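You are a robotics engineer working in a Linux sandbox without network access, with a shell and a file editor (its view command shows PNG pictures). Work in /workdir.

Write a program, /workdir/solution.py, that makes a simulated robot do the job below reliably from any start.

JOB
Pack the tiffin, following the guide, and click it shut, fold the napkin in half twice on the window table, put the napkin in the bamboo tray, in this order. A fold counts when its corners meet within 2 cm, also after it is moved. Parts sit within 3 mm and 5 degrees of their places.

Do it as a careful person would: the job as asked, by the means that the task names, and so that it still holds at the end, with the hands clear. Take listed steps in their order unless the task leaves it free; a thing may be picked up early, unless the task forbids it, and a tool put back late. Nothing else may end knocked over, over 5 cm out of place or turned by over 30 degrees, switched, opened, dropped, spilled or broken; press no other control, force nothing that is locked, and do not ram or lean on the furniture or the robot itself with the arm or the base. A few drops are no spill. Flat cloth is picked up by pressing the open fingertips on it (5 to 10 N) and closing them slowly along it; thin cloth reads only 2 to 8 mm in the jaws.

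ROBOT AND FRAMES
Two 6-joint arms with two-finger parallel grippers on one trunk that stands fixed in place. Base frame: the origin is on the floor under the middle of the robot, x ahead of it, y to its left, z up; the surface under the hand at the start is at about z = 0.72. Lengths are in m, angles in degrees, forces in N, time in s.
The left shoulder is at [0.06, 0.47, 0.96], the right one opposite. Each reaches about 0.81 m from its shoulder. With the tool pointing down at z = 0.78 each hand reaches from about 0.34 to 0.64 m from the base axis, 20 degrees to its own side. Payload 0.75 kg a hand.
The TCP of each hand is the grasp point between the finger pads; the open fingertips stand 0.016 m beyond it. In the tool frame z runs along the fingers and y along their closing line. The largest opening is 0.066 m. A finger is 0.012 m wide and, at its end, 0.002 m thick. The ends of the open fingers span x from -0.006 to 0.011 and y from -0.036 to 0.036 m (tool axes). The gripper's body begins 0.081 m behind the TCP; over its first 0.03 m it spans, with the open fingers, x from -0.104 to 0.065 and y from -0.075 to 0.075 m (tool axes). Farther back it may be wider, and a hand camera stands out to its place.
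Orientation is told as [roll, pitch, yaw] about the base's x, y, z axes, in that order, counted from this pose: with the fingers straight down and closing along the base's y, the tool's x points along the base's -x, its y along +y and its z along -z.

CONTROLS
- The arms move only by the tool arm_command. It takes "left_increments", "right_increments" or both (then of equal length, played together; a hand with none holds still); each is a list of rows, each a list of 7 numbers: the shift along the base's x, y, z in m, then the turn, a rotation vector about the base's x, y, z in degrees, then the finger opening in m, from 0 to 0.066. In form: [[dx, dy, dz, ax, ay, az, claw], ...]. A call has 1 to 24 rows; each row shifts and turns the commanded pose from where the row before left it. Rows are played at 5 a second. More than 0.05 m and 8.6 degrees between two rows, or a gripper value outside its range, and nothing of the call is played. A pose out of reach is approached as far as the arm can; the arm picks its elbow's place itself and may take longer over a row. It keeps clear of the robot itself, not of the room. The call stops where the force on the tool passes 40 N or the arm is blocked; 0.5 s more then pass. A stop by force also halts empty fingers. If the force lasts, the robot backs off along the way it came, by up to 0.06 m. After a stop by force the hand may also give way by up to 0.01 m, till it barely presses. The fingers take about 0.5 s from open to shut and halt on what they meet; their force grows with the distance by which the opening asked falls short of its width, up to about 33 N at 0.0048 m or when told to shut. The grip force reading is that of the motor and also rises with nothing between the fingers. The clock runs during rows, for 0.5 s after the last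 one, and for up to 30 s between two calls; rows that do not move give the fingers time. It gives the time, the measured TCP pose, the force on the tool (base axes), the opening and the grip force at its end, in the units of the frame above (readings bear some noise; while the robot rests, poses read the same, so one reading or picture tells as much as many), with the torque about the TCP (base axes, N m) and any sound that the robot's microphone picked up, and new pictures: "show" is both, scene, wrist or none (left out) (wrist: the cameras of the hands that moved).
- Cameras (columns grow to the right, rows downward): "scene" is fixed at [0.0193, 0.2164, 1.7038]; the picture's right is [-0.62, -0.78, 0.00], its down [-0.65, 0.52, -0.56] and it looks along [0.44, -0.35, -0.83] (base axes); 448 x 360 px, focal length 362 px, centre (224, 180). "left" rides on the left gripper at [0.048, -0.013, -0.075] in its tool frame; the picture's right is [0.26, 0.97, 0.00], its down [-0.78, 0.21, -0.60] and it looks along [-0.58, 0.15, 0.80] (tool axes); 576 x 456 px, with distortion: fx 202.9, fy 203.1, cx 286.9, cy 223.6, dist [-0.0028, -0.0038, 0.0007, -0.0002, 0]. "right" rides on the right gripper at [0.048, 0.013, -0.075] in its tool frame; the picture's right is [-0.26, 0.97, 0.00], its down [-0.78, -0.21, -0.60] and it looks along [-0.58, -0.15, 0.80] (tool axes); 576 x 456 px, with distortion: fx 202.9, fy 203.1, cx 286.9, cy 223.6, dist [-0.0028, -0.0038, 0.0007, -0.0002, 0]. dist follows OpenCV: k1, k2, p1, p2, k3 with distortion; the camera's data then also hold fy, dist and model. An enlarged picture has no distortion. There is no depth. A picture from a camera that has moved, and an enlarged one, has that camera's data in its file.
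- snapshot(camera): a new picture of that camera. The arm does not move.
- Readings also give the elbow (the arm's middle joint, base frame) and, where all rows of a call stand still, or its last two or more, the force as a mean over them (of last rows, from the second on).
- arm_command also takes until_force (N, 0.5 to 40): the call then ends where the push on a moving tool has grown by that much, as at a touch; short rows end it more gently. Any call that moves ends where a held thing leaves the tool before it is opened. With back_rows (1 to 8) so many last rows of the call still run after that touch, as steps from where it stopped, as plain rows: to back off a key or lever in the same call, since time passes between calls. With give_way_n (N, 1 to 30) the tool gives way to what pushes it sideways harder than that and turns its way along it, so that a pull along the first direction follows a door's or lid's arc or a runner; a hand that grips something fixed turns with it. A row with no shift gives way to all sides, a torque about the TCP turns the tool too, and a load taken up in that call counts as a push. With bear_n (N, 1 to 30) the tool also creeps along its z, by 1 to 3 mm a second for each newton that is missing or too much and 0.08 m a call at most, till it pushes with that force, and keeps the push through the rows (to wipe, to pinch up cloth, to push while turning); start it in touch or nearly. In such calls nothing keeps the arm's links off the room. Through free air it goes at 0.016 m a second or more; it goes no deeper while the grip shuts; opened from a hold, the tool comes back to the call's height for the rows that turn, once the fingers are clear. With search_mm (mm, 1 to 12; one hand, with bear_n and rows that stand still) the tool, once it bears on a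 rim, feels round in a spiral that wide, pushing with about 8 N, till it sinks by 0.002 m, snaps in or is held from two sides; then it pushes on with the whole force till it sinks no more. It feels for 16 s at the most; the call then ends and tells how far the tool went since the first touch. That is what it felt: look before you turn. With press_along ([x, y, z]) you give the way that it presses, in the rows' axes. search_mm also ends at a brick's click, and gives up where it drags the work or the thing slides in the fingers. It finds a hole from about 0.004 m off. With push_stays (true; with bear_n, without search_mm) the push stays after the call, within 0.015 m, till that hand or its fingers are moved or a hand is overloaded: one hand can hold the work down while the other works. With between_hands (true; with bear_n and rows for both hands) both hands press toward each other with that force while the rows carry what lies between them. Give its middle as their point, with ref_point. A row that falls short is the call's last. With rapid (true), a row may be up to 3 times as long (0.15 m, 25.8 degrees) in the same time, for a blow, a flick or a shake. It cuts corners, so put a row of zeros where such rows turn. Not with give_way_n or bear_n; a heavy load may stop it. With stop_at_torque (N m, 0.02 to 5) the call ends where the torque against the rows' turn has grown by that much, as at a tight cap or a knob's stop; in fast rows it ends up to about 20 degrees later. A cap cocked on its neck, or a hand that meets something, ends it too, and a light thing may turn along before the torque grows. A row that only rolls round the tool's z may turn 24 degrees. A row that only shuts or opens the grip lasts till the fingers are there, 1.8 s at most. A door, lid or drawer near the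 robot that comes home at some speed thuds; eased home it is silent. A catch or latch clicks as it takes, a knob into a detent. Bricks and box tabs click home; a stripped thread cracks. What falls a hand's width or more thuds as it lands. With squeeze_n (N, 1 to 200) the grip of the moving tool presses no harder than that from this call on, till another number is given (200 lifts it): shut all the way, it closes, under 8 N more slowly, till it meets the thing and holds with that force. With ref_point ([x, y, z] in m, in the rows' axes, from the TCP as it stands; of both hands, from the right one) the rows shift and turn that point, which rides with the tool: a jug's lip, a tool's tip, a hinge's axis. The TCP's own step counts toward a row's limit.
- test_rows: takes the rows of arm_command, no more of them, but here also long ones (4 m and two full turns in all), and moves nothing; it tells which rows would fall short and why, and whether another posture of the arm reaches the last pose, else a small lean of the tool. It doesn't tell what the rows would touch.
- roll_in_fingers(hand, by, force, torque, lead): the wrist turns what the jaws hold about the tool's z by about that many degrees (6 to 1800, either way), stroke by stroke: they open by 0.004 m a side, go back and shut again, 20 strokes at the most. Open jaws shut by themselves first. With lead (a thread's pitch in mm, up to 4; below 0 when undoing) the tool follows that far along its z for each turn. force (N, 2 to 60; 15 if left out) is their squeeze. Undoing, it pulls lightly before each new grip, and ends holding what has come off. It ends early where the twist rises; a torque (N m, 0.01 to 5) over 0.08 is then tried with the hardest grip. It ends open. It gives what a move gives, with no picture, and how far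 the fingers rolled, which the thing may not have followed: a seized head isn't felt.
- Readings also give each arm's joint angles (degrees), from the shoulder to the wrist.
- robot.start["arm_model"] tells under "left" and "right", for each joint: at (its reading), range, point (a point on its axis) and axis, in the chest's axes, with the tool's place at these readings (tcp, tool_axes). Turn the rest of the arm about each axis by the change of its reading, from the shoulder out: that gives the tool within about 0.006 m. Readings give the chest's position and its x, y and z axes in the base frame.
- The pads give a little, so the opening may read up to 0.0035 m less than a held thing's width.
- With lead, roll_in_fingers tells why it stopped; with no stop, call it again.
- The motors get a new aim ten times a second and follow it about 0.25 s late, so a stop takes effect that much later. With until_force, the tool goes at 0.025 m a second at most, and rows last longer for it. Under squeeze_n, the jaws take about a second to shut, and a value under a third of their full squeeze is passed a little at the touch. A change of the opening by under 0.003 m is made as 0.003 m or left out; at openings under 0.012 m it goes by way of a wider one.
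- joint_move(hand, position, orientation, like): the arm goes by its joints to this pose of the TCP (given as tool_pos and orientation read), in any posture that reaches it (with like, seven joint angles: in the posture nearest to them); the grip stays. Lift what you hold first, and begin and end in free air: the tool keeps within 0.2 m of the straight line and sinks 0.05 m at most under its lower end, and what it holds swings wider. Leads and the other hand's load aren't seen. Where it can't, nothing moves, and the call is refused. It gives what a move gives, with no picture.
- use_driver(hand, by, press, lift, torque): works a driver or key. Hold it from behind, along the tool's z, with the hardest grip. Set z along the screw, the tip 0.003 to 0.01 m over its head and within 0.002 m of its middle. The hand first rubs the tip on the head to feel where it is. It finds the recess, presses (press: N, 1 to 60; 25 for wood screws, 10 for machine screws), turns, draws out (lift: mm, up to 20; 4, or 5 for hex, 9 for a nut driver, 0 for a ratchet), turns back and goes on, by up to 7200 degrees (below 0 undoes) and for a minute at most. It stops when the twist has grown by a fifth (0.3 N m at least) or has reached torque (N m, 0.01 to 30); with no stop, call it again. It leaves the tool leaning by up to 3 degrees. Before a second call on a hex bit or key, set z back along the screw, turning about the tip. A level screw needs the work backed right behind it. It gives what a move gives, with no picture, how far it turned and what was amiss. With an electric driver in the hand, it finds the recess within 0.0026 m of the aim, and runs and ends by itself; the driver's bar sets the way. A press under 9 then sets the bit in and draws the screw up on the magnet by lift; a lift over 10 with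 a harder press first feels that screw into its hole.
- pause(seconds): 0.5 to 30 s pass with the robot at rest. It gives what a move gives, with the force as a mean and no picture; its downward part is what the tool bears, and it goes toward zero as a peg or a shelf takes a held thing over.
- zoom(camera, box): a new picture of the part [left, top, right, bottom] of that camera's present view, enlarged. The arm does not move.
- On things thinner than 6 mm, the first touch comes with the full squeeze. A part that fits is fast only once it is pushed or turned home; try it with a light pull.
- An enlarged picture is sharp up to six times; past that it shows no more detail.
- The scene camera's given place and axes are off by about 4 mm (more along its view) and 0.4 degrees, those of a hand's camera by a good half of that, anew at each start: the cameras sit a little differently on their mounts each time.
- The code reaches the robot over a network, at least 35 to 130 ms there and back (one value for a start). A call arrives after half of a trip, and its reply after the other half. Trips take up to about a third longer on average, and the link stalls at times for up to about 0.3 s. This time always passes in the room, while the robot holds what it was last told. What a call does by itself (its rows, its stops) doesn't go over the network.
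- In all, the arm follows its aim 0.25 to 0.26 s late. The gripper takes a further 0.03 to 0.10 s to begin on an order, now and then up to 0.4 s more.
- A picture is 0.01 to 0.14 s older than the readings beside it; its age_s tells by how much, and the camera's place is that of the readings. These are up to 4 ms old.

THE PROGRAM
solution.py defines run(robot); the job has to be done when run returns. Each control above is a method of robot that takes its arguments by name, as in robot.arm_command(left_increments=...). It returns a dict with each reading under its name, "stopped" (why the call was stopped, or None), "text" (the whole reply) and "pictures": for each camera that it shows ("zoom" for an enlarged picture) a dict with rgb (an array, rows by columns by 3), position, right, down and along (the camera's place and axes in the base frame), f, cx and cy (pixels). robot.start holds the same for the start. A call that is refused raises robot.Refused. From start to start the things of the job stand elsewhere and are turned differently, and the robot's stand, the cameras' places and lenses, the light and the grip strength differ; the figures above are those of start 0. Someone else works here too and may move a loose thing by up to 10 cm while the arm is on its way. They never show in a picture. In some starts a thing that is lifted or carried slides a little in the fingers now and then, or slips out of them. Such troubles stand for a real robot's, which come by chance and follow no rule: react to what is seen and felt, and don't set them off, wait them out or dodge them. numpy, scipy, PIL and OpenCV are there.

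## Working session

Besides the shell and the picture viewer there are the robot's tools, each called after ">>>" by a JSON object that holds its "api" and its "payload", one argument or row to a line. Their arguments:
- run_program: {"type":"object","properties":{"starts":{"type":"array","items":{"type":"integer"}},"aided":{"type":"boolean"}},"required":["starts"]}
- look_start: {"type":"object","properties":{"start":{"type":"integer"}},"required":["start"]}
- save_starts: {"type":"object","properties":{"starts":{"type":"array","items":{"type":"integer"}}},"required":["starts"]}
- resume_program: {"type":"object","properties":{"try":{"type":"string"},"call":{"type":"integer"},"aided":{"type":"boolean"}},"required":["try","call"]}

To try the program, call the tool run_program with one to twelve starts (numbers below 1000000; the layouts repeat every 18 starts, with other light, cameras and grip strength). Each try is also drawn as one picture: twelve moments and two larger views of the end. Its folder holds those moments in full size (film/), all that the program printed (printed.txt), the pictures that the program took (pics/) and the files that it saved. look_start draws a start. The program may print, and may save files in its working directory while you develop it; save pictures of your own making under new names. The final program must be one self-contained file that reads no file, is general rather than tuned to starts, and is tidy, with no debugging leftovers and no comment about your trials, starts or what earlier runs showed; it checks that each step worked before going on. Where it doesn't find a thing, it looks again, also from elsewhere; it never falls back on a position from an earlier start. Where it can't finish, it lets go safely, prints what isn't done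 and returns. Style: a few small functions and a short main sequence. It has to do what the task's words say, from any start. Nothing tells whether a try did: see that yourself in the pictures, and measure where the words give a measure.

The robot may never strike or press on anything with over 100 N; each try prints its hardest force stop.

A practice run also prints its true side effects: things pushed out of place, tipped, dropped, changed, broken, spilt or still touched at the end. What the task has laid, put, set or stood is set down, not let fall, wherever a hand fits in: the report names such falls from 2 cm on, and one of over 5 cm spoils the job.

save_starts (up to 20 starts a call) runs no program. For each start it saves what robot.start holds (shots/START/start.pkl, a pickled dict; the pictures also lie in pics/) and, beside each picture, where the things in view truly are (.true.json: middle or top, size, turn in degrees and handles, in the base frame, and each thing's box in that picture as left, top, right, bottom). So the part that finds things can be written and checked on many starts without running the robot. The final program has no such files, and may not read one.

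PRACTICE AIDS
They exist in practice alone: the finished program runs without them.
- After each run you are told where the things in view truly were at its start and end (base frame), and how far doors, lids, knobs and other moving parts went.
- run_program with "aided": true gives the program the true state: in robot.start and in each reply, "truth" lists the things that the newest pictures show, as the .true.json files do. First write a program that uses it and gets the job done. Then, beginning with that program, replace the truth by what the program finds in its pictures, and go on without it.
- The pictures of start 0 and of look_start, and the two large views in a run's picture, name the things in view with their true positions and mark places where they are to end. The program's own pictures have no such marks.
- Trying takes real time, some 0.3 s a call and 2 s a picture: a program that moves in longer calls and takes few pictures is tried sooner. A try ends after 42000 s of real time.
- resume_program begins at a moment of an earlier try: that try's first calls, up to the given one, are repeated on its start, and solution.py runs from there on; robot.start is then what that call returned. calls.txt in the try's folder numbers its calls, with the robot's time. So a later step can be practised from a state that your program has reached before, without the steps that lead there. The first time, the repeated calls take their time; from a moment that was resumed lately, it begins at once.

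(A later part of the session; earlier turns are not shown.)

View /workdir/v/a.png

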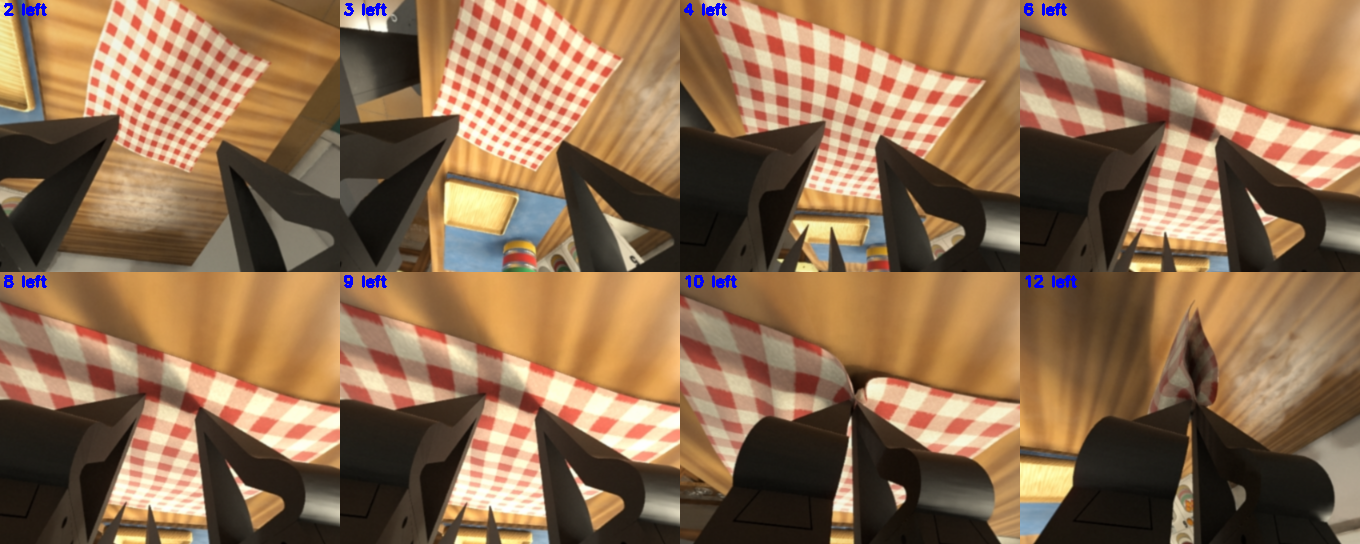

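```bash
cd /workdir && cat > an43.py <<'E'
from off import *
import sys,re,gc,glob
m=lambda v:str((np.array(v)*1e3).round().astype(int).tolist()).replace(' ','')
for run in sorted(sum([glob.glob('runs/%s_start*'%r) for r in sys.argv[1:]],[])):
    txt=open(run+'/printed.txt').read(); far=re.findall(r'far \[(\d+),(\d+)\] (-?\d+)',txt)
    if len(far)<3: continue
    d=load(run+'/state.pkl',int(run.split('start')[1]),slice(0,60)); V=d.views
    k=[i for i,v in enumerate(V) if v.tag=='set'][0]
    C=lambda v:np.array([mine(d,p) for p in [o for o in v.truth if o['name']=='napkin'][0]['own_corners']])
    way=np.radians(float(far[2][2])); B=np.array([heading(way),heading(way+np.pi/2)]); f=np.array([float(far[2][0]),float(far[2][1]),720])/1e3
    c1=C(V[k-1]); lo=sorted(c1[:,2].argsort()[:2]); hi=sorted(c1[:,2].argsort()[2:]); cs=C(V[k]); tip=V[k].from_tool(TIP)
    out=[run[5:],'far-true',m((f-c1[lo])@B.T),'stub',m((cs[hi]-tip)@B.T),'tip',m((tip-cs[lo].mean(0))@B.T),'z%d'%(1e3*(tip[2]-.72))]
    for tag in ('up','folded'):
        c=C([v for v in V if v.tag==tag][0]); out+=[tag,m((c[hi].mean(0)-c[lo].mean(0))@B.T)]
    out+=re.findall(r'MAX \d+',txt)
    print(*out); del d,V; gc.collect()
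E
python3 an43.py 152 153 157 160
```

```text
152_start11 far-true [[-11,1],[-9,-1]] stub [[13,28],[15,22]] tip [-42,-14] z8 up [-2,6] folded [-1,6] MAX 24 MAX 190
152_start14 far-true [[4,3],[-5,2]] stub [[11,18],[12,16]] tip [-22,-14] z6 up [-2,6] folded [-3,7] MAX 12 MAX 11
152_start23 far-true [[-2,2],[-6,1]] stub [[8,18],[9,16]] tip [-26,-17] z6 up [-3,-1] folded [-3,-1] MAX 6 MAX 7
152_start26 far-true [[-2,1],[-7,-1]] stub [[11,17],[12,14]] tip [-25,-12] z6 up [0,6] folded [0,6] MAX 10 MAX 13
152_start3 far-true [[-2,-3],[-1,-7]] stub [[4,20],[6,18]] tip [-24,-19] z6 up [0,-1] folded [-1,0] MAX 6 MAX 9
152_start7 far-true [[-8,-1],[-7,-1]] stub [[11,27],[13,22]] tip [-24,-18] z6 up [5,6] folded [5,6] MAX 10 MAX 10
153_start1 far-true [[-4,2],[-4,-1]] stub [[5,19],[10,15]] tip [-20,-18] z7 up [12,-5] folded [12,-2] MAX 17 MAX 9
153_start10 far-true [[-10,1],[-11,-2]] stub [[16,22],[16,15]] tip [-35,-11] z8 up [-5,9] folded [-5,9] MAX 14 MAX 17
153_start15 far-true [[7,3],[-2,0]] stub [[6,17],[6,17]] tip [-13,-13] z7 up [10,3] folded [11,2] MAX 18 MAX 14
153_start17 far-true [[-6,6],[-5,4]] stub [[10,18],[11,16]] tip [-25,-12] z7 up [4,3] folded [4,4] MAX 6 MAX 6
153_start6 far-true [[-4,2],[-5,-2]] stub [[12,21],[12,16]] tip [-28,-12] z7 up [1,1] folded [0,1] MAX 6 MAX 9
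157_start30 far-true [[-4,5],[-6,1]] stub [[8,19],[10,16]] tip [-27,-7] z8 up [-5,9] folded [-5,9] MAX 14 MAX 13
157_start31 far-true [[-3,10],[-6,1]] stub [[9,15],[9,14]] tip [-27,-7] z7 up [0,9] folded [0,10] MAX 17 MAX 19
157_start32 far-true [[-1,-2],[-3,-3]] stub [[7,16],[8,15]] tip [-24,-16] z7 up [14,-6] folded [18,-4] MAX 20 MAX 15
157_start36 far-true [[-1,3],[-6,2]] stub [[9,18],[11,10]] tip [-30,-17] z7 up [4,-8] folded [12,-10] MAX 22 MAX 18
157_start39 far-true [[-1,1],[-2,-3]] stub [[4,19],[6,14]] tip [-23,-11] z7 up [5,-1] folded [6,-1] MAX 8 MAX 11
157_start41 far-true [[-5,1],[-7,-1]] stub [[8,17],[11,12]] tip [-27,-15] z7 up [0,-1] folded [1,-1] MAX 4 MAX 5
157_start44 far-true [[-3,5],[-6,2]] stub [[9,18],[11,14]] tip [-24,-8] z5 up [5,5] folded [5,6] MAX 11 MAX 10
160_start37 far-true [[2,11],[-5,1]] stub [[-9,-35],[6,12]] tip [-21,-10] z6 up [-20,-22] folded [-19,-23] MAX 61 MAX 199
160_start40 far-true [[-2,8],[-5,3]] stub [[7,14],[10,8]] tip [-26,-8] z7 up [7,-3] folded [7,-3] MAX 10 MAX 8
160_start42 far-true [[-7,4],[-5,2]] stub [[10,15],[12,9]] tip [-35,-2] z6 up [-2,9] folded [-1,8] MAX 14 MAX 20
160_start43 far-true [[-7,9],[-8,0]] stub [[11,19],[13,11]] tip [-29,-8] z7 up [-4,4] folded [-3,5] MAX 11 MAX 10
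160_start45 far-true [[-3,-5],[-5,-6]] stub [[8,18],[10,7]] tip [-28,-20] z6 up [-3,-18] folded [-4,-18] MAX 25 MAX 21
160_start46 far-true [[2,7],[-3,4]] stub [[5,14],[7,9]] tip [-26,-7] z7 up [-8,3] folded [-9,3] MAX 11 MAX 12
160_start51 far-true [[-1,1],[-1,-2]] stub [[8,20],[9,15]] tip [-14,-17] z7 up [5,3] folded [4,4] MAX 8 MAX 9
160_start52 far-true [[-3,-5],[-9,-8]] stub [[11,20],[12,11]] tip [-32,-18] z7 up [-5,-6] folded [-4,-6] MAX 13 MAX 12
```

View /workdir/runs/160_start45/m.png

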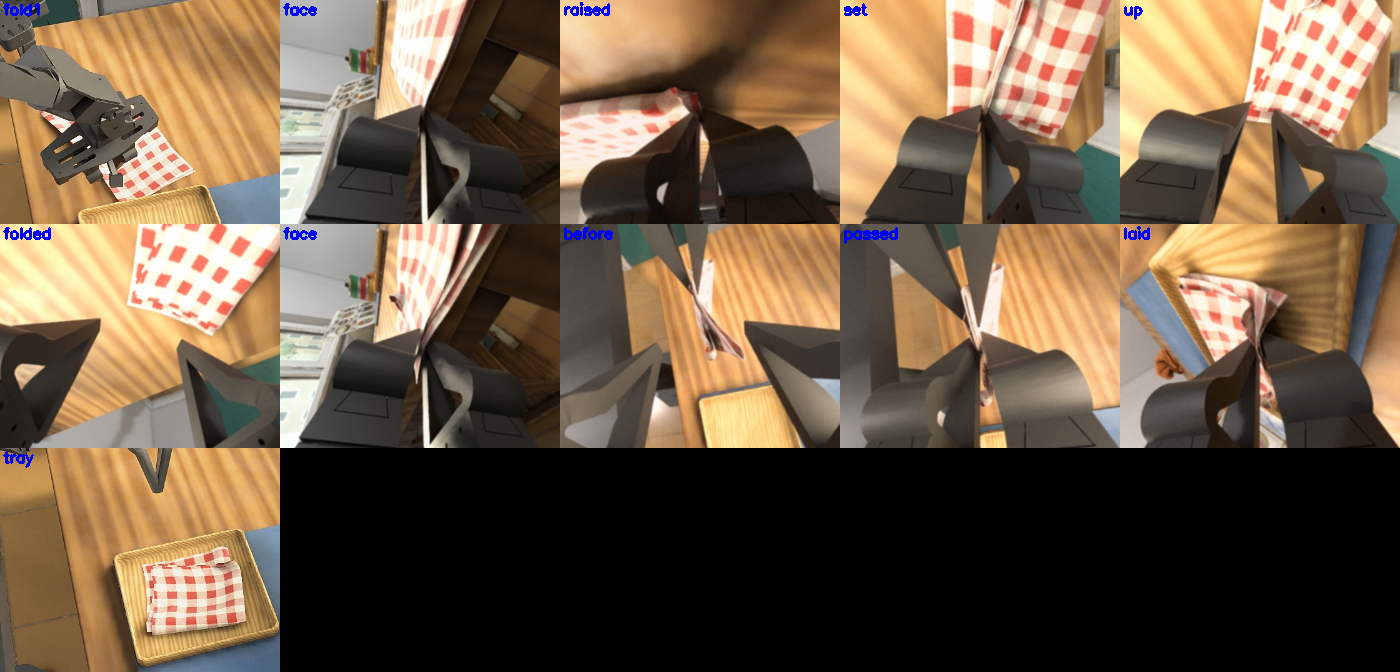

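```bash
cd /workdir && cat > an44.py <<'E'
from off import *
import sys,re,gc,glob,pickle
# keep the views round the second fold in a small file
K={}
for run in sorted(sum([glob.glob('runs/%s_start*'%r) for r in sys.argv[1:]],[])):
    txt=open(run+'/printed.txt').read(); far=re.findall(r'far \[(\d+),(\d+)\] (-?\d+)',txt)
    if len(far)<3: continue
    st=pickle.load(open(run+'/state.pkl','rb')); L=st['log']; k=[i for i,e in enumerate(L) if e['tag']=='set'][0]; f=[i for i,e in enumerate(L) if e['tag']=='face'][0]; g=[i for i,e in enumerate(L) if e['tag']=='folded'][0]
    st['log']=[L[f-1]]+L[k-3:k+1]+L[g:g+3]; st['far']=far; pickle.dump(st,open('f2/%s.pkl'%run[5:],'wb'))
E
mkdir -p f2; python3 an44.py 152 153 157 160; cat > an45.py <<'E'
from off import *
import sys,re,glob
rows=[]
for run in sys.argv[1:]:
    d=load('f2/%s.pkl'%run,int(run.split('start')[1])); far=pickle.load(open('f2/%s.pkl'%run,'rb'))['far']; V=d.views
    C=lambda v:np.array([mine(d,p) for p in [o for o in v.truth if o['name']=='napkin'][0]['own_corners']])
    col=[]
    for k in (0,3,5):
        v=V[k]; c=C(v)
        if k==0: c=c[np.argsort(-c[:,1])[:2]]; f=find_corner(v,at(c.mean(0),.72),np.radians(-87),-1)[0]
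        else: f=np.array([float(far[2][0]),float(far[2][1]),720])/1e3; c=c[c[:,2]<.73]
        im=ortho(v,f,.045,z=.721,cell=.0004,pts=[f])
        for p in c: u=(f[:2]-p[:2])/.0004+112; cv2.circle(im,(int(u[1]),int(u[0])),3,(0,0,255),-1)
        cv2.putText(im,run,(3,14),0,.5,(0,0,0),1); col.append(im[...,::-1])
    rows.append(np.vstack(col))
cv2.imwrite('v/a.png',np.hstack(rows))
E
python3 an45.py 160_start45 160_start52 157_start36 160_start42 157_start30 157_start31
```

```text
(no output)
```

View /workdir/v/a.png

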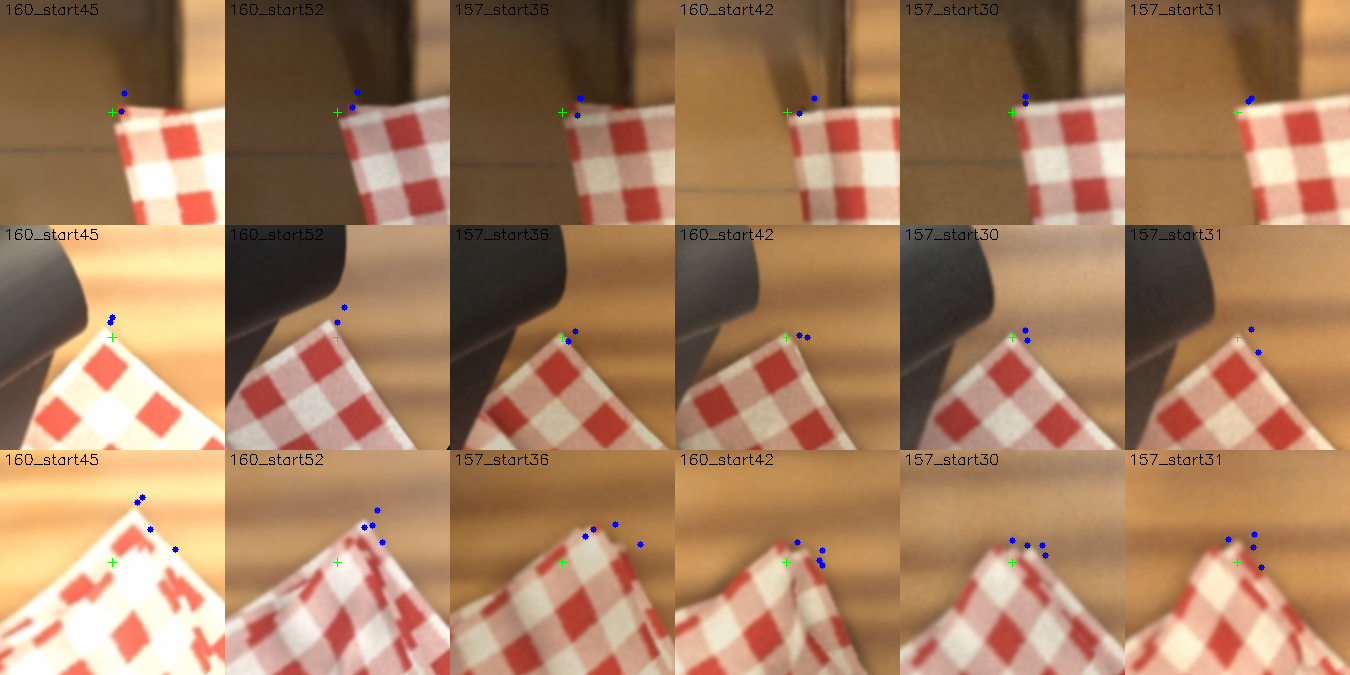

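```bash
cd /workdir; cat t55.py; cat t63.py | head -40; ls -t t*.py | head -5
```

```text
def run(robot):
    d=Dev(robot); L,R=d.L,d.R; hooks(d)
    try:
        park(L)
        if DRY: park(R); near=float(os.environ.get('NEAR',.21)); bench=Bench(R,P(near+.22,-.47,0)); bench.things=[Thing('tray',P(*eval(os.environ.get('TRAY','.36,-.28')),.749),0)]; globals().update(inspect=lambda b,t:look_down(b,t.pos,.8))
        else:
            bench,views=take_stock(R); calibrate_both(L,bench,views); d.board=bench.board; near=bench.board[0]-TABLE_EDGE; print('near %.3f'%near,end=' ')
        fetch_napkin(L,R,fold_napkin(L,R,near),near); stow_napkin(bench)
        for A in (L,R): retire(A)
    except Trouble as e: print('TROUBLE',e)
    finally: d.save()
def run(robot):
    d=resumed(robot,open('/workdir/from.txt').read().strip()); L,R=d.L,d.R; d.stage=2
    try:
        view=d.look(L); globals()['overhang']=lambda *a:find_corner(view,at(L.tip,TABLE_Z),D(-87),-1)
        second_fold(L,R,None,d.board[0]-TABLE_EDGE)
    except Trouble as e: print('TROUBLE',e)
    finally: d.save()
t.py
t_common.py
t_tif.py
t70.py
t_h.py
```

```bash
cd /workdir && cat > an46.py <<'E'
from off import *
import sys,re,gc,glob,pickle
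for run in sorted(sum([glob.glob('runs/%s_start*'%r) for r in sys.argv[1:]],[])):
    txt=open(run+'/printed.txt').read()
    if 'F1' not in txt: continue
    st=pickle.load(open(run+'/state.pkl','rb')); L=st['log']
    k=[i for i,e in enumerate(L) if any(o['name']=='napkin' and o['top_z']>.8 for o in e['truth'])][0]
    st['log']=[[e for e in L[:k] if e['side']==s and e['width']<.012][-1] for s in ('left','right')]+[L[k]]; st['txt']=re.findall(r'hang (\S+)',txt)[0]+re.findall(r'F1 (\S+)',txt)[0]; print(run[5:],st['txt'],re.findall(r'box \[\S+ (-?\d+)',txt)[:-1])
    pickle.dump(st,open('f1/%s.pkl'%run[5:],'wb'))
E
mkdir -p f1; python3 an46.py 152 153 157 160; cat > an47.py <<'E'
from off import *
import sys,glob
ims=[]
for f in sorted(glob.glob('f1/*.pkl'))[-15:]:
    d=load(f,int(f.split('start')[1][:-4])); v=d.views[0]; u=np.int32(v.project(v.from_tool(TIP)))
    im=cv2.resize(np.uint8(v.rgb.clip(0,255))[u[1]-75:u[1]+25,u[0]-90:u[0]+90,::-1],(270,150)); cv2.putText(im,f[3:-4],(3,14),0,.5,(255,0,0),1); ims.append(im)
cv2.imwrite('v/a.png',np.vstack([np.hstack(ims[i:i+5]) for i in range(0,15,5)]))
E
python3 an47.py
```

```text
152_start11 [-1,-9][[1,-4],[-3,2]] ['-5']
152_start14 [-1,-7][[1,1],[2,6]] ['11', '4']
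152_start23 [-4,-8][[1,-3],[1,2]] ['-7']
152_start26 [-2,-5][[2,-1],[-1,0]] ['1']
152_start3 [-1,-8][[-1,-3],[-3,6]] ['-5']
152_start7 [-1,-9][[0,-4],[-2,2]] ['-15']
153_start1 [-2,-8][[-2,-3],[-4,1]] ['-9']
153_start10 [-1,-9][[2,-4],[-2,4]] ['2']
153_start15 [-2,-8][[4,5],[3,4]] ['-3', '-5']
153_start17 [-4,-7][[0,-2],[-3,1]] ['-2']
153_start2 [-2,-7][[1,-3],[-1,3]] ['16']
153_start6 [0,-8][[-1,-5],[-3,4]] ['-9', '-10']
157_start30 [-1,-7][[-1,-4],[-1,3]] ['-3']
157_start31 [-2,-10][[0,-1],[-3,7]] ['1', '0']
157_start32 [-3,-8][[1,-4],[-1,3]] ['11', '9']
157_start36 [-1,-10][[-1,-7],[-2,2]] ['-19']
157_start39 [0,-9][[0,-3],[-1,4]] ['-5']
157_start41 [-3,-6][[0,-2],[-2,0]] ['-7']
157_start44 [-3,-6][[1,-4],[-1,3]] ['0']
160_start37 [-3,17][[10,30],[10,5]] ['-9', '-12']
160_start40 [0,-7][[0,-4],[-2,5]] ['4']
160_start42 [-3,-8][[-1,-6],[-2,2]] ['-10']
160_start43 [-2,-11][[-1,-1],[-1,9]] ['-15']
160_start45 [-2,-10][[-1,-7],[-5,0]] ['-15']
160_start46 [-2,-8][[2,-2],[-2,3]] ['1']
160_start51 [-3,-8][[-1,-5],[-2,4]] ['-4', '-4']
160_start52 [-1,-11][[-4,-5],[-5,7]] ['-7']
```

View /workdir/v/a.png

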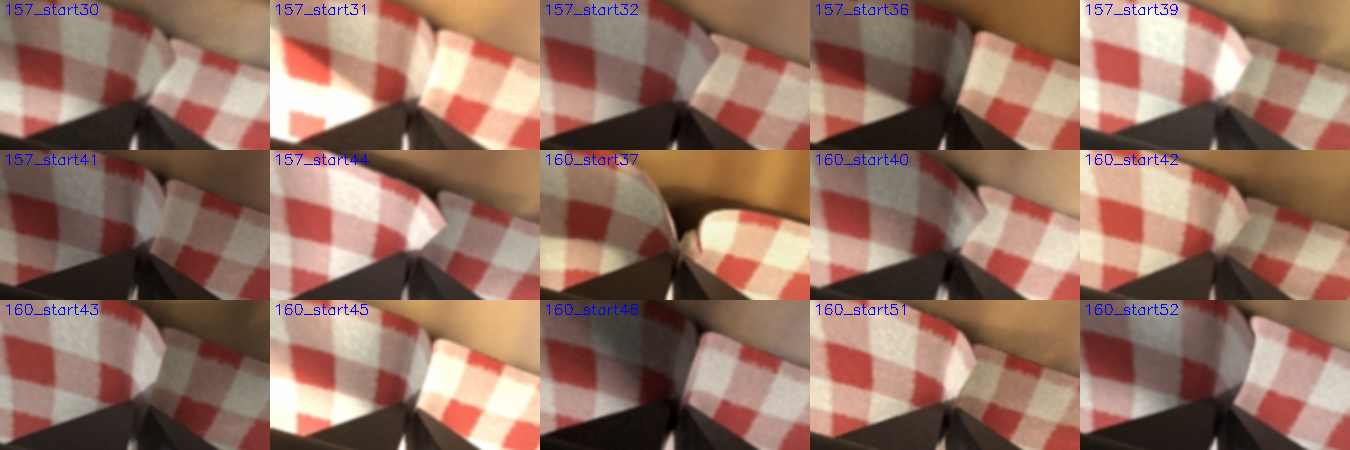

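```bash
cd /workdir && cat > an48.py <<'E'
from off import *
import sys,glob
ims=[]
for f in sorted(glob.glob('f1/*.pkl')):
    d=load(f,int(f.split('start')[1][:-4])); out=[f[3:-4].ljust(12)]
    for v,(a,b) in zip(d.views,((0,3),(1,2))):
        c=np.array([mine(d,p) for p in [o for o in v.truth if o['name']=='napkin'][0]['own_corners']]); tip=v.from_tool(TIP)
        e=(c[a]+c[b])/2; o=unit(at(e-c.mean(0),0)); 
        try: h=hem(v,tip+.05*np.cross(UP,o),o)
        except Mishap: h=np.nan
        try: h2=hem(v,tip-.05*np.cross(UP,o),o)
        except Mishap: h2=np.nan
        C=Cloth([v],tip,.06); q=C.plan.xy-tip[:2]; al=q@o[:2]; ac=q@np.cross(UP,o)[:2]; w=(al>.012)&(al<.026)&(abs(ac)<.01)
        out+=['|',v.arm.side[0],'edge %.0f hem %.0f %.0f fill %.2f'%(1e3*(e-tip)@o,1e3*h,1e3*h2,C.mask[w].mean())]
        if v.arm.side=='right':
            u=np.int32(v.project(tip)); im=cv2.resize(np.uint8(v.rgb.clip(0,255))[u[1]-75:u[1]+25,u[0]-90:u[0]+90,::-1],(216,120)); cv2.putText(im,f[3:-4],(3,14),0,.5,(255,0,0),1); ims.append(im)
    print(*out)
cv2.imwrite('v/a.png',np.vstack([np.hstack(ims[i:i+6]) for i in range(15,27,6)]))
E
python3 an48.py
```

```text
152_start11  | l edge 32 hem 33 27 fill 1.00 | r edge 39 hem 34 28 fill 1.00
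152_start14  | l edge 27 hem 31 25 fill 0.97 | r edge 38 hem 28 24 fill 0.72
152_start23  | l edge 32 hem 32 26 fill 1.00 | r edge 33 hem 29 24 fill 0.71
152_start26  | l edge 29 hem 31 25 fill 0.91 | r edge 30 hem 29 25 fill 0.75
152_start3   | l edge 34 hem 32 26 fill 1.00 | r edge 29 hem 30 24 fill 1.00
152_start7   | l edge 30 hem 31 27 fill 1.00 | r edge 34 hem 30 26 fill 1.00
153_start1   | l edge 30 hem 31 26 fill 1.00 | r edge 32 hem 25 25 fill 1.00
153_start10  | l edge 27 hem 31 24 fill 1.00 | r edge 34 hem 29 24 fill 1.00
153_start15  | l edge 35 hem 33 27 fill 1.00 | r edge 33 hem 30 26 fill 1.00
153_start17  | l edge 26 hem 31 26 fill 0.93 | r edge 30 hem 22 21 fill 0.72
153_start2   | l edge 32 hem 33 27 fill 0.97 | r edge 33 hem 26 24 fill 1.00
153_start6   | l edge 11 hem 14 10 fill 0.01 | r edge 34 hem 26 25 fill 1.00
157_start30  | l edge 31 hem 33 26 fill 1.00 | r edge 34 hem 31 25 fill 1.00
157_start31  | l edge 30 hem 33 28 fill 1.00 | r edge 34 hem 24 22 fill 1.00
157_start32  | l edge 31 hem 32 25 fill 1.00 | r edge 33 hem 27 22 fill 1.00
157_start36  | l edge 29 hem 32 25 fill 0.97 | r edge 35 hem 32 25 fill 1.00
157_start39  | l edge 35 hem 33 27 fill 1.00 | r edge 31 hem 28 25 fill 1.00
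157_start41  | l edge 29 hem 31 27 fill 1.00 | r edge 32 hem 27 22 fill 0.65
157_start44  | l edge 28 hem 31 25 fill 0.99 | r edge 31 hem 31 27 fill 1.00
160_start37  | l edge 31 hem 32 27 fill 0.43 | r edge 28 hem 24 21 fill 0.78
160_start40  | l edge 29 hem 31 26 fill 1.00 | r edge 33 hem 28 24 fill 1.00
160_start42  | l edge 30 hem 32 27 fill 1.00 | r edge 35 hem 30 26 fill 1.00
160_start43  | l edge 32 hem 33 27 fill 1.00 | r edge 35 hem 32 26 fill 1.00
160_start45  | l edge 34 hem 33 26 fill 1.00 | r edge 28 hem 26 24 fill 1.00
160_start46  | l edge 28 hem 33 23 fill 0.75 | r edge 36 hem 31 23 fill 1.00
160_start51  | l edge 35 hem 33 26 fill 1.00 | r edge 30 hem 29 24 fill 1.00
160_start52  | l edge 32 hem 34 29 fill 0.95 | r edge 33 hem 28 25 fill 1.00
```

View /workdir/v/a.png

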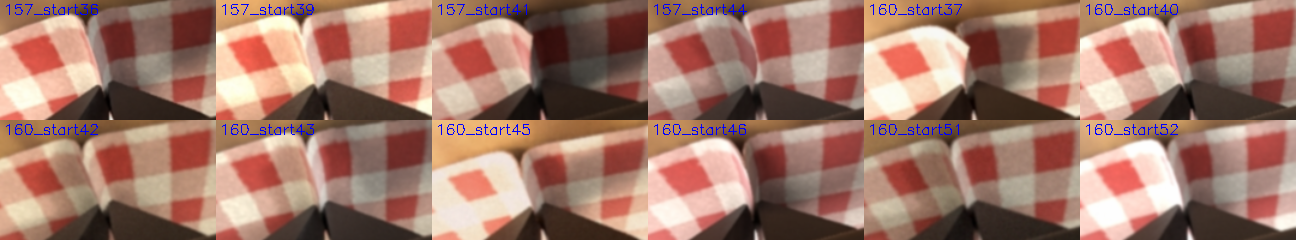

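```bash
cd /workdir && cat > an48.py <<'E'
from off import *
import sys,glob
out=[]
for f in sorted(glob.glob('f1/*.pkl')):
    d=load(f,int(f.split('start')[1][:-4])); out+=['|',f[12:-4]]
    for v,(a,b) in zip(d.views,((0,3),(1,2))):
        tip=v.from_tool(TIP); o=unit(at(v.tool[:,0],0))
        C=Cloth([v],tip,.06); q=C.plan.xy-tip[:2]; al=q@o[:2]; ac=q@np.cross(UP,o)[:2]; w=np.hypot(al-.02,ac)<.008
        out+=['%.2f'%((C.vote(v,.722)<0)[w].mean())]
print(*out)
E
python3 an48.py; cat > an49.py <<'E'
from off import *
import sys,re,glob
ims=[]
for f in sorted(glob.glob('f2/*.pkl'))[-18:]:
    d=load(f,int(f.split('start')[1][:-4])); far=pickle.load(open(f,'rb'))['far']; v=d.views[3]; way=np.radians(float(far[2][2])); tip=v.from_tool(TIP)
    C=Cloth([v],tip+.08*heading(way),.1); p=at(C.points[(C.points@heading(way+np.pi/4)[:2]).argmax()],TABLE_Z)
    try: g=find_corner(v,p,way,1)[0]
    except Mishap: g=p+.03
    im=ortho(v,p,.045,z=.721,cell=.0004,pts=[p])
    for r in C.rim: u=(p[:2]-r)/.0004+112; cv2.circle(im,(int(u[1]),int(u[0])),1,(0,255,255),-1)
    u=(p[:2]-g[:2])/.0004+112; cv2.circle(im,(int(u[1]),int(u[0])),3,(0,0,255),-1)
    cv2.putText(im,f[3:-4],(3,14),0,.5,(0,0,0),1); ims.append(im[...,::-1])
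cv2.imwrite('v/a.png',np.vstack([np.hstack(ims[i:i+6]) for i in range(0,18,6)]))
E
python3 an49.py
```

```text
| 11 0.00 0.00 | 14 0.00 0.00 | 23 0.02 0.00 | 26 0.01 0.00 | 3 0.01 0.00 | 7 0.00 0.00 | 1 0.00 0.00 | 10 0.00 0.00 | 15 0.00 0.00 | 17 0.01 0.01 | 2 0.16 0.00 | 6 1.00 0.00 | 30 0.00 0.00 | 31 0.00 0.00 | 32 0.01 0.00 | 36 0.00 0.00 | 39 0.00 0.00 | 41 0.00 0.00 | 44 0.00 0.00 | 37 0.20 0.01 | 40 0.00 0.00 | 42 0.00 0.00 | 43 0.00 0.00 | 45 0.00 0.00 | 46 0.01 0.00 | 51 0.04 0.00 | 52 0.00 0.00
```

View /workdir/v/a.png

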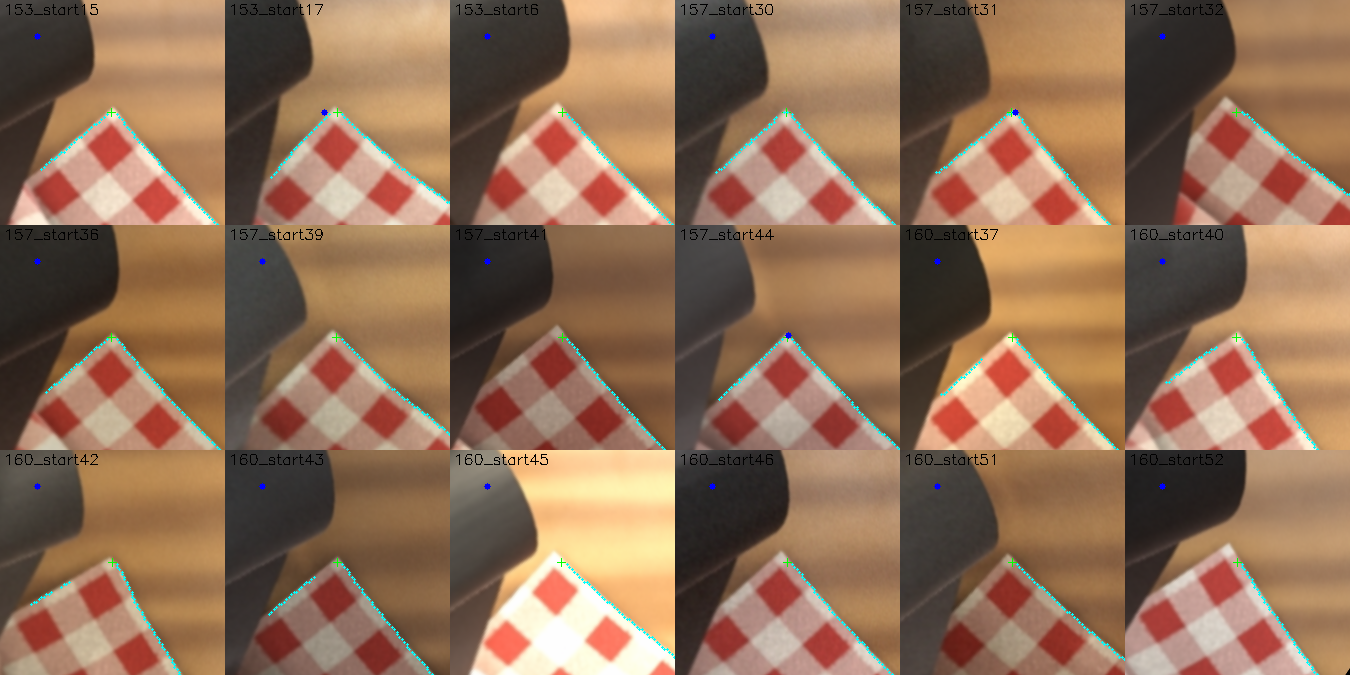

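```bash
cd /workdir && cat > an50.py <<'E'
from off import *
import sys,glob
ims=[]
for f,k in (('f2/160_start45.pkl',3),('f2/160_start52.pkl',3),('f2/157_start32.pkl',3),('f2/160_start45.pkl',5),('f1/160_start45.pkl',1),('f2/160_start42.pkl',3)):
    d=load(f,int(f.split('start')[1][:-4])); v=d.views[k]; im=np.uint8(255*(v.rgb.clip(0,255)/255)**.6)
    cs,_=cv2.findContours(np.uint8(v.free>.5),cv2.RETR_LIST,cv2.CHAIN_APPROX_NONE); cv2.drawContours(im,cs,-1,(0,255,0),1); ims.append(im[110:400,60:520,::-1])
cv2.imwrite('v/a.png',np.vstack([np.hstack(ims[i:i+3]) for i in (0,3)]))
E
python3 an50.py
```

```text
(no output)
```

View /workdir/v/a.png

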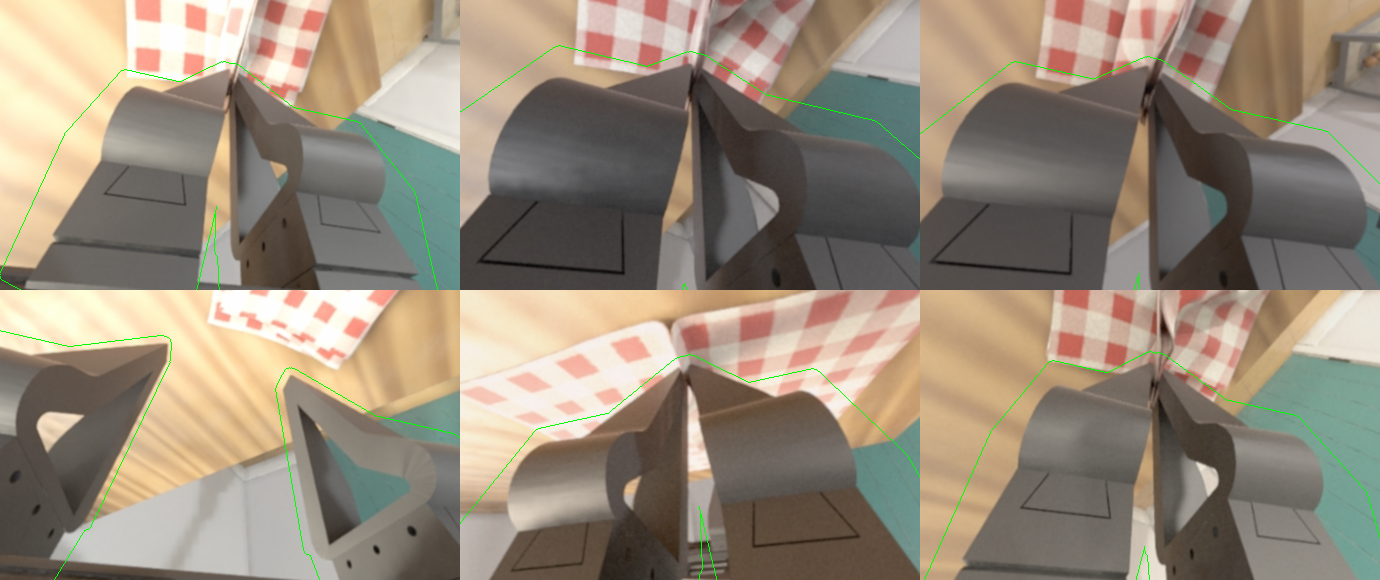

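```bash
cd /workdir && python3 - <<'E'
s=open('src/30_view.py').read()
old=s[s.index('FINGER_PARTS ='):s.index('FINGER_EDGES =')]
new='''FINGER_PARTS = ([(0.009, 0, 0.016), (-0.001, 0, 0.016), (0.009, 0.002, 0.016),
                 (-0.023, 0.004, -0.055), (0.019, 0.003, -0.036), (0.019, 0.021, -0.036)],
                [(x, y, z) for x, z in ((0.02, -0.04), (0.0245, -0.045), (0.026, -0.06)) for y in (0.003, 0.026)]
                + [(-0.021, 0.004, -0.05), (-0.018, 0.005, -0.078), (0.018, 0.028, -0.074)])
'''
s=s.replace(old,new)
old=s[s.index('def overview'):s.index('def sample')]
s=s.replace(old,'')
open('src/30_view.py','w').write(s)
E
grep -n overview src/* t_*.py; ./build.sh; python3 an50.py; cp v/a.png v/b.png; sed -i 's/\[-18:\]/[-12:]/; s/range(0,18,6)/range(0,12,6)/' an49.py; python3 an49.py; python3 -c "
import cv2,numpy as np
a=cv2.imread('v/a.png');b=cv2.imread('v/b.png');b=np.vstack([b[20:170,:1350],b[320:470,:1350]]);cv2.imwrite('v/a.png',np.vstack([b,a[50:190],a[275:415]]))"
```

```text
(no output)
```

View /workdir/v/a.png

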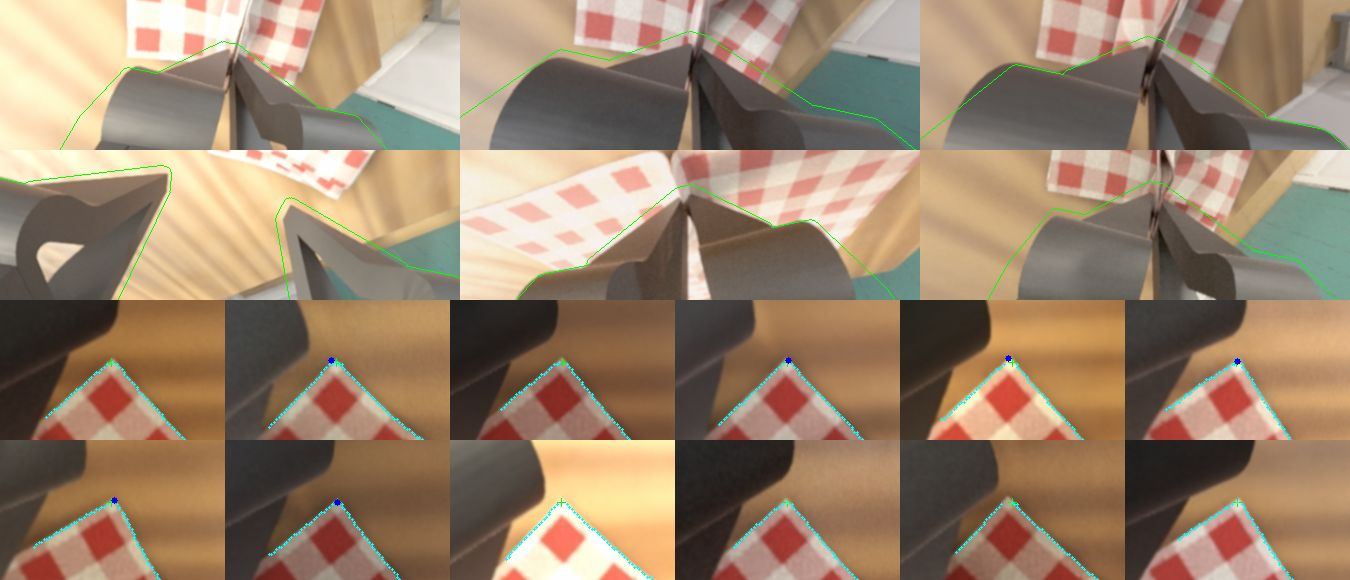

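```bash
cd /workdir && sed -i 's/for x, z in ((0.02, -0.04), (0.0245, -0.045), (0.026, -0.06)) for y in (0.003, 0.026)\]/for x, z in ((0.021, -0.04), (0.0255, -0.045), (0.026, -0.06)) for y in (0.003, 0.027)]/' src/30_view.py; ./build.sh; cat > an51.py <<'E'
from off import *
import sys,re,glob
R=[]
for f in sorted(glob.glob('f2/*.pkl')):
    if f[3:-4] in('160_start37','152_start11'): continue
    d=load(f,int(f.split('start')[1][:-4])); far=pickle.load(open(f,'rb'))['far']; V=d.views; v=V[3]; way=np.radians(float(far[2][2])); tip=v.from_tool(TIP); B=np.array([heading(way),heading(way+np.pi/2)])
    C=Cloth([v],tip+.08*heading(way),.1); p=at(C.points[(C.points@heading(way+np.pi/4)[:2]).argmax()],TABLE_Z); old=np.array([float(far[2][0]),float(far[2][1]),720])/1e3
    Cn=lambda v:np.array([o for o in v.truth if o['name']=='napkin'][0]['own_corners']); c=Cn(v); lo=c[:,2].argsort()[:2]; hi=c[:,2].argsort()[2:]
    e=lambda v:B@(Cn(v)[hi].mean(0)-Cn(v)[lo].mean(0))
    aim=beside(old,way,-.018,.013)
    r=np.r_[B@(p-old),B@(V[4].from_tool(TIP)-aim),B@(Cn(V[4])[lo].mean(0)-c[lo].mean(0)),e(V[4]),e(V[5])]*1e3; R.append(r); print(f[3:-4].ljust(12),'dfar %+.0f %+.0f hand %+.0f %+.0f moved %+.0f %+.0f set %+.0f %+.0f end %+.0f %+.0f'%tuple(r),'way',far[2][2])
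R=np.array(R); print(R.mean(0),R.std(0)); print((R[:,:2]+R[:,6:8]).mean(0),(R[:,:2]+R[:,6:8]).std(0),(R[:,:2]+R[:,8:]).mean(0),(R[:,:2]+R[:,8:]).std(0))
E
python3 an51.py
```

```text
152_start14  dfar -1 -0 hand -0 -1 moved +3 +3 set -11 +3 end -3 +7 way -57
152_start23  dfar -0 +1 hand +0 -1 moved +4 +5 set -18 +0 end -3 -1 way -54
152_start26  dfar +0 +1 hand -0 +0 moved +3 -1 set -14 +4 end -0 +6 way -51
152_start3   dfar -0 +6 hand +1 -2 moved +5 -0 set -18 -0 end -1 -0 way -48
152_start7   dfar +0 -1 hand +0 -1 moved -1 +3 set -12 +7 end +5 +6 way -60
153_start1   dfar +0 +2 hand +0 -0 moved -2 +6 set -12 -1 end +12 -2 way -48
153_start10  dfar -0 +0 hand +0 +1 moved +7 -2 set -20 +7 end -5 +8 way -49
153_start15  dfar -0 +0 hand -1 +0 moved -3 +2 set -7 +3 end +11 +2 way -52
153_start17  dfar -0 -1 hand -0 -1 moved +1 +3 set -14 +5 end +4 +4 way -45
153_start6   dfar -0 +3 hand -0 +1 moved +6 +0 set -16 +6 end -0 +1 way -50
157_start30  dfar +1 +0 hand +2 +1 moved +5 -1 set -18 +10 end -5 +8 way -49
157_start31  dfar +0 +0 hand +1 +0 moved +5 +0 set -18 +7 end -0 +10 way -53
157_start32  dfar +1 +7 hand -0 -0 moved +3 +1 set -16 -1 end +18 -5 way -38
157_start36  dfar -1 +1 hand +1 -0 moved +10 +7 set -20 -4 end +12 -10 way -54
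157_start39  dfar +1 +4 hand +1 +1 moved +4 -1 set -18 +6 end +6 -1 way -45
157_start41  dfar +1 +3 hand +2 -0 moved +5 +2 set -18 -0 end +1 -1 way -53
157_start44  dfar -1 +0 hand -0 +2 moved +2 -0 set -14 +8 end +5 +6 way -48
160_start40  dfar +0 +1 hand -0 +1 moved +4 +1 set -17 +3 end +7 -3 way -58
160_start42  dfar -0 +1 hand -1 -0 moved +10 -8 set -25 +10 end -1 +8 way -61
160_start43  dfar +0 +1 hand +1 +1 moved +4 +1 set -17 +8 end -3 +5 way -53
160_start45  dfar -0 +4 hand +1 +0 moved +6 +2 set -19 -8 end -4 -18 way -49
160_start46  dfar +0 +4 hand -2 -0 moved +6 -1 set -21 +5 end -9 +3 way -50
160_start51  dfar +0 +1 hand +2 +3 moved -3 +6 set -6 +0 end +4 +4 way -45
160_start52  dfar -1 +7 hand +1 +1 moved +9 -1 set -21 -2 end -4 -6 way -59
[  0.068   1.847   0.271   0.241   3.93    0.981 -16.242   3.245   1.857   1.356] [0.496 2.231 0.892 1.065 3.497 3.052 4.202 4.426 6.488 6.34 ]
[-16.174   5.093] [4.265 3.8  ] [1.925 3.203] [6.57  5.433]
```

```bash
cd /workdir && for r in 153_start1 153_start15 157_start32 157_start36 157_start39 160_start45 160_start40 157_start41 157_start30 160_start43; do echo $r $(grep -o -E "end -?[0-9]+ w[0-9.]+ far|b[0-9]+ set.*" runs/$r/printed.txt); done; cat > callof.py <<'E'
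import sys,pickle
def callof(run,tag,back=0):
    L=pickle.load(open('runs/%s/state.pkl'%run,'rb'))['log']; k=[i for i,e in enumerate(L) if e['tag']==tag][0] if not tag.isdigit() else int(tag)
    C=[l.split() for l in open('runs/%s/calls.txt'%run) if l[0].isdigit()]
    S=[int(c[0]) for i,c in enumerate(C) if c[3]=='snapshot' and not (i+1<len(C) and C[i+1][3]=='zoom' and C[i-1][3]=='snapshot')]
    return S[len(S)-len(L)+k-back]
if __name__=='__main__':
    for r in sys.argv[3:]: print(r,callof(r,sys.argv[1],int(sys.argv[2])))
E
python3 callof.py set 1 160_start45 157_start32 157_start36; python3 callof.py 11 0 160_start37; grep -n -B3 -A1 zoom runs/160_start37/calls.txt | head -8
```

```text
153_start1 end 1 w2.1 far b19 set [[-15,1,13],[-10,-3,20]] up [[7,-4,1],[17,-7,1]]
153_start15 end -5 w2.2 far b19 set [[-7,3,23],[-7,3,22]] up [[6,4,1],[14,2,0]]
157_start32 end 6 w1.9 far b19 set [[-17,0,19],[-15,-1,21]] up [[13,-7,0],[15,-6,-1]]
157_start36 end 4 w1.9 far b19 set [[-21,1,14],[-19,-7,19]] up [[1,-2,9],[8,-14,1]]
157_start39 end 6 w1.5 far b19 set [[-19,8,20],[-17,3,22]] up [[5,-4,3],[6,2,2]]
160_start45 end 0 w2.9 far b19 set [[-19,-2,18],[-18,-13,17]] up [[-4,-11,2],[-3,-24,2]]
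160_start40 end -3 w2.1 far b19 set [[-19,6,18],[-16,1,21]] up [[6,-1,1],[9,-6,0]]
157_start41 end 1 w2.0 far b19 set [[-19,2,17],[-16,-3,20]] up [[-1,0,1],[1,-2,1]]
157_start30 end 7 w2.3 far b19 set [[-19,11,20],[-17,9,21]] up [[-7,11,0],[-4,6,1]]
160_start43 end 6 w1.5 far b19 set [[-18,11,20],[-17,4,21]] up [[-5,6,1],[-2,3,1]]
160_start45 765
157_start32 771
157_start36 601
160_start37 547
556-556 654.1 s arm_command
557-557 654.1 s snapshot
558-558 654.2 s snapshot
559:559 654.3 s zoom
560-560 655.8 s arm_command
--
752-752 921.0 s arm_command
753-753 922.3 s arm_command
```

```bash
cd /workdir && python3 -c "
import cv2,numpy as np
r=[]
for f in ('157_start32','157_start36','153_start1'):
    a=cv2.imread('runs/%s/m.png'%f); t=np.hstack([a[i*224:(i+1)*224] for i in range(len(a)//224)]); r.append(t[:,560:560+280*5])
cv2.imwrite('v/a.png',np.vstack(r))"
```

```text
(no output)
```

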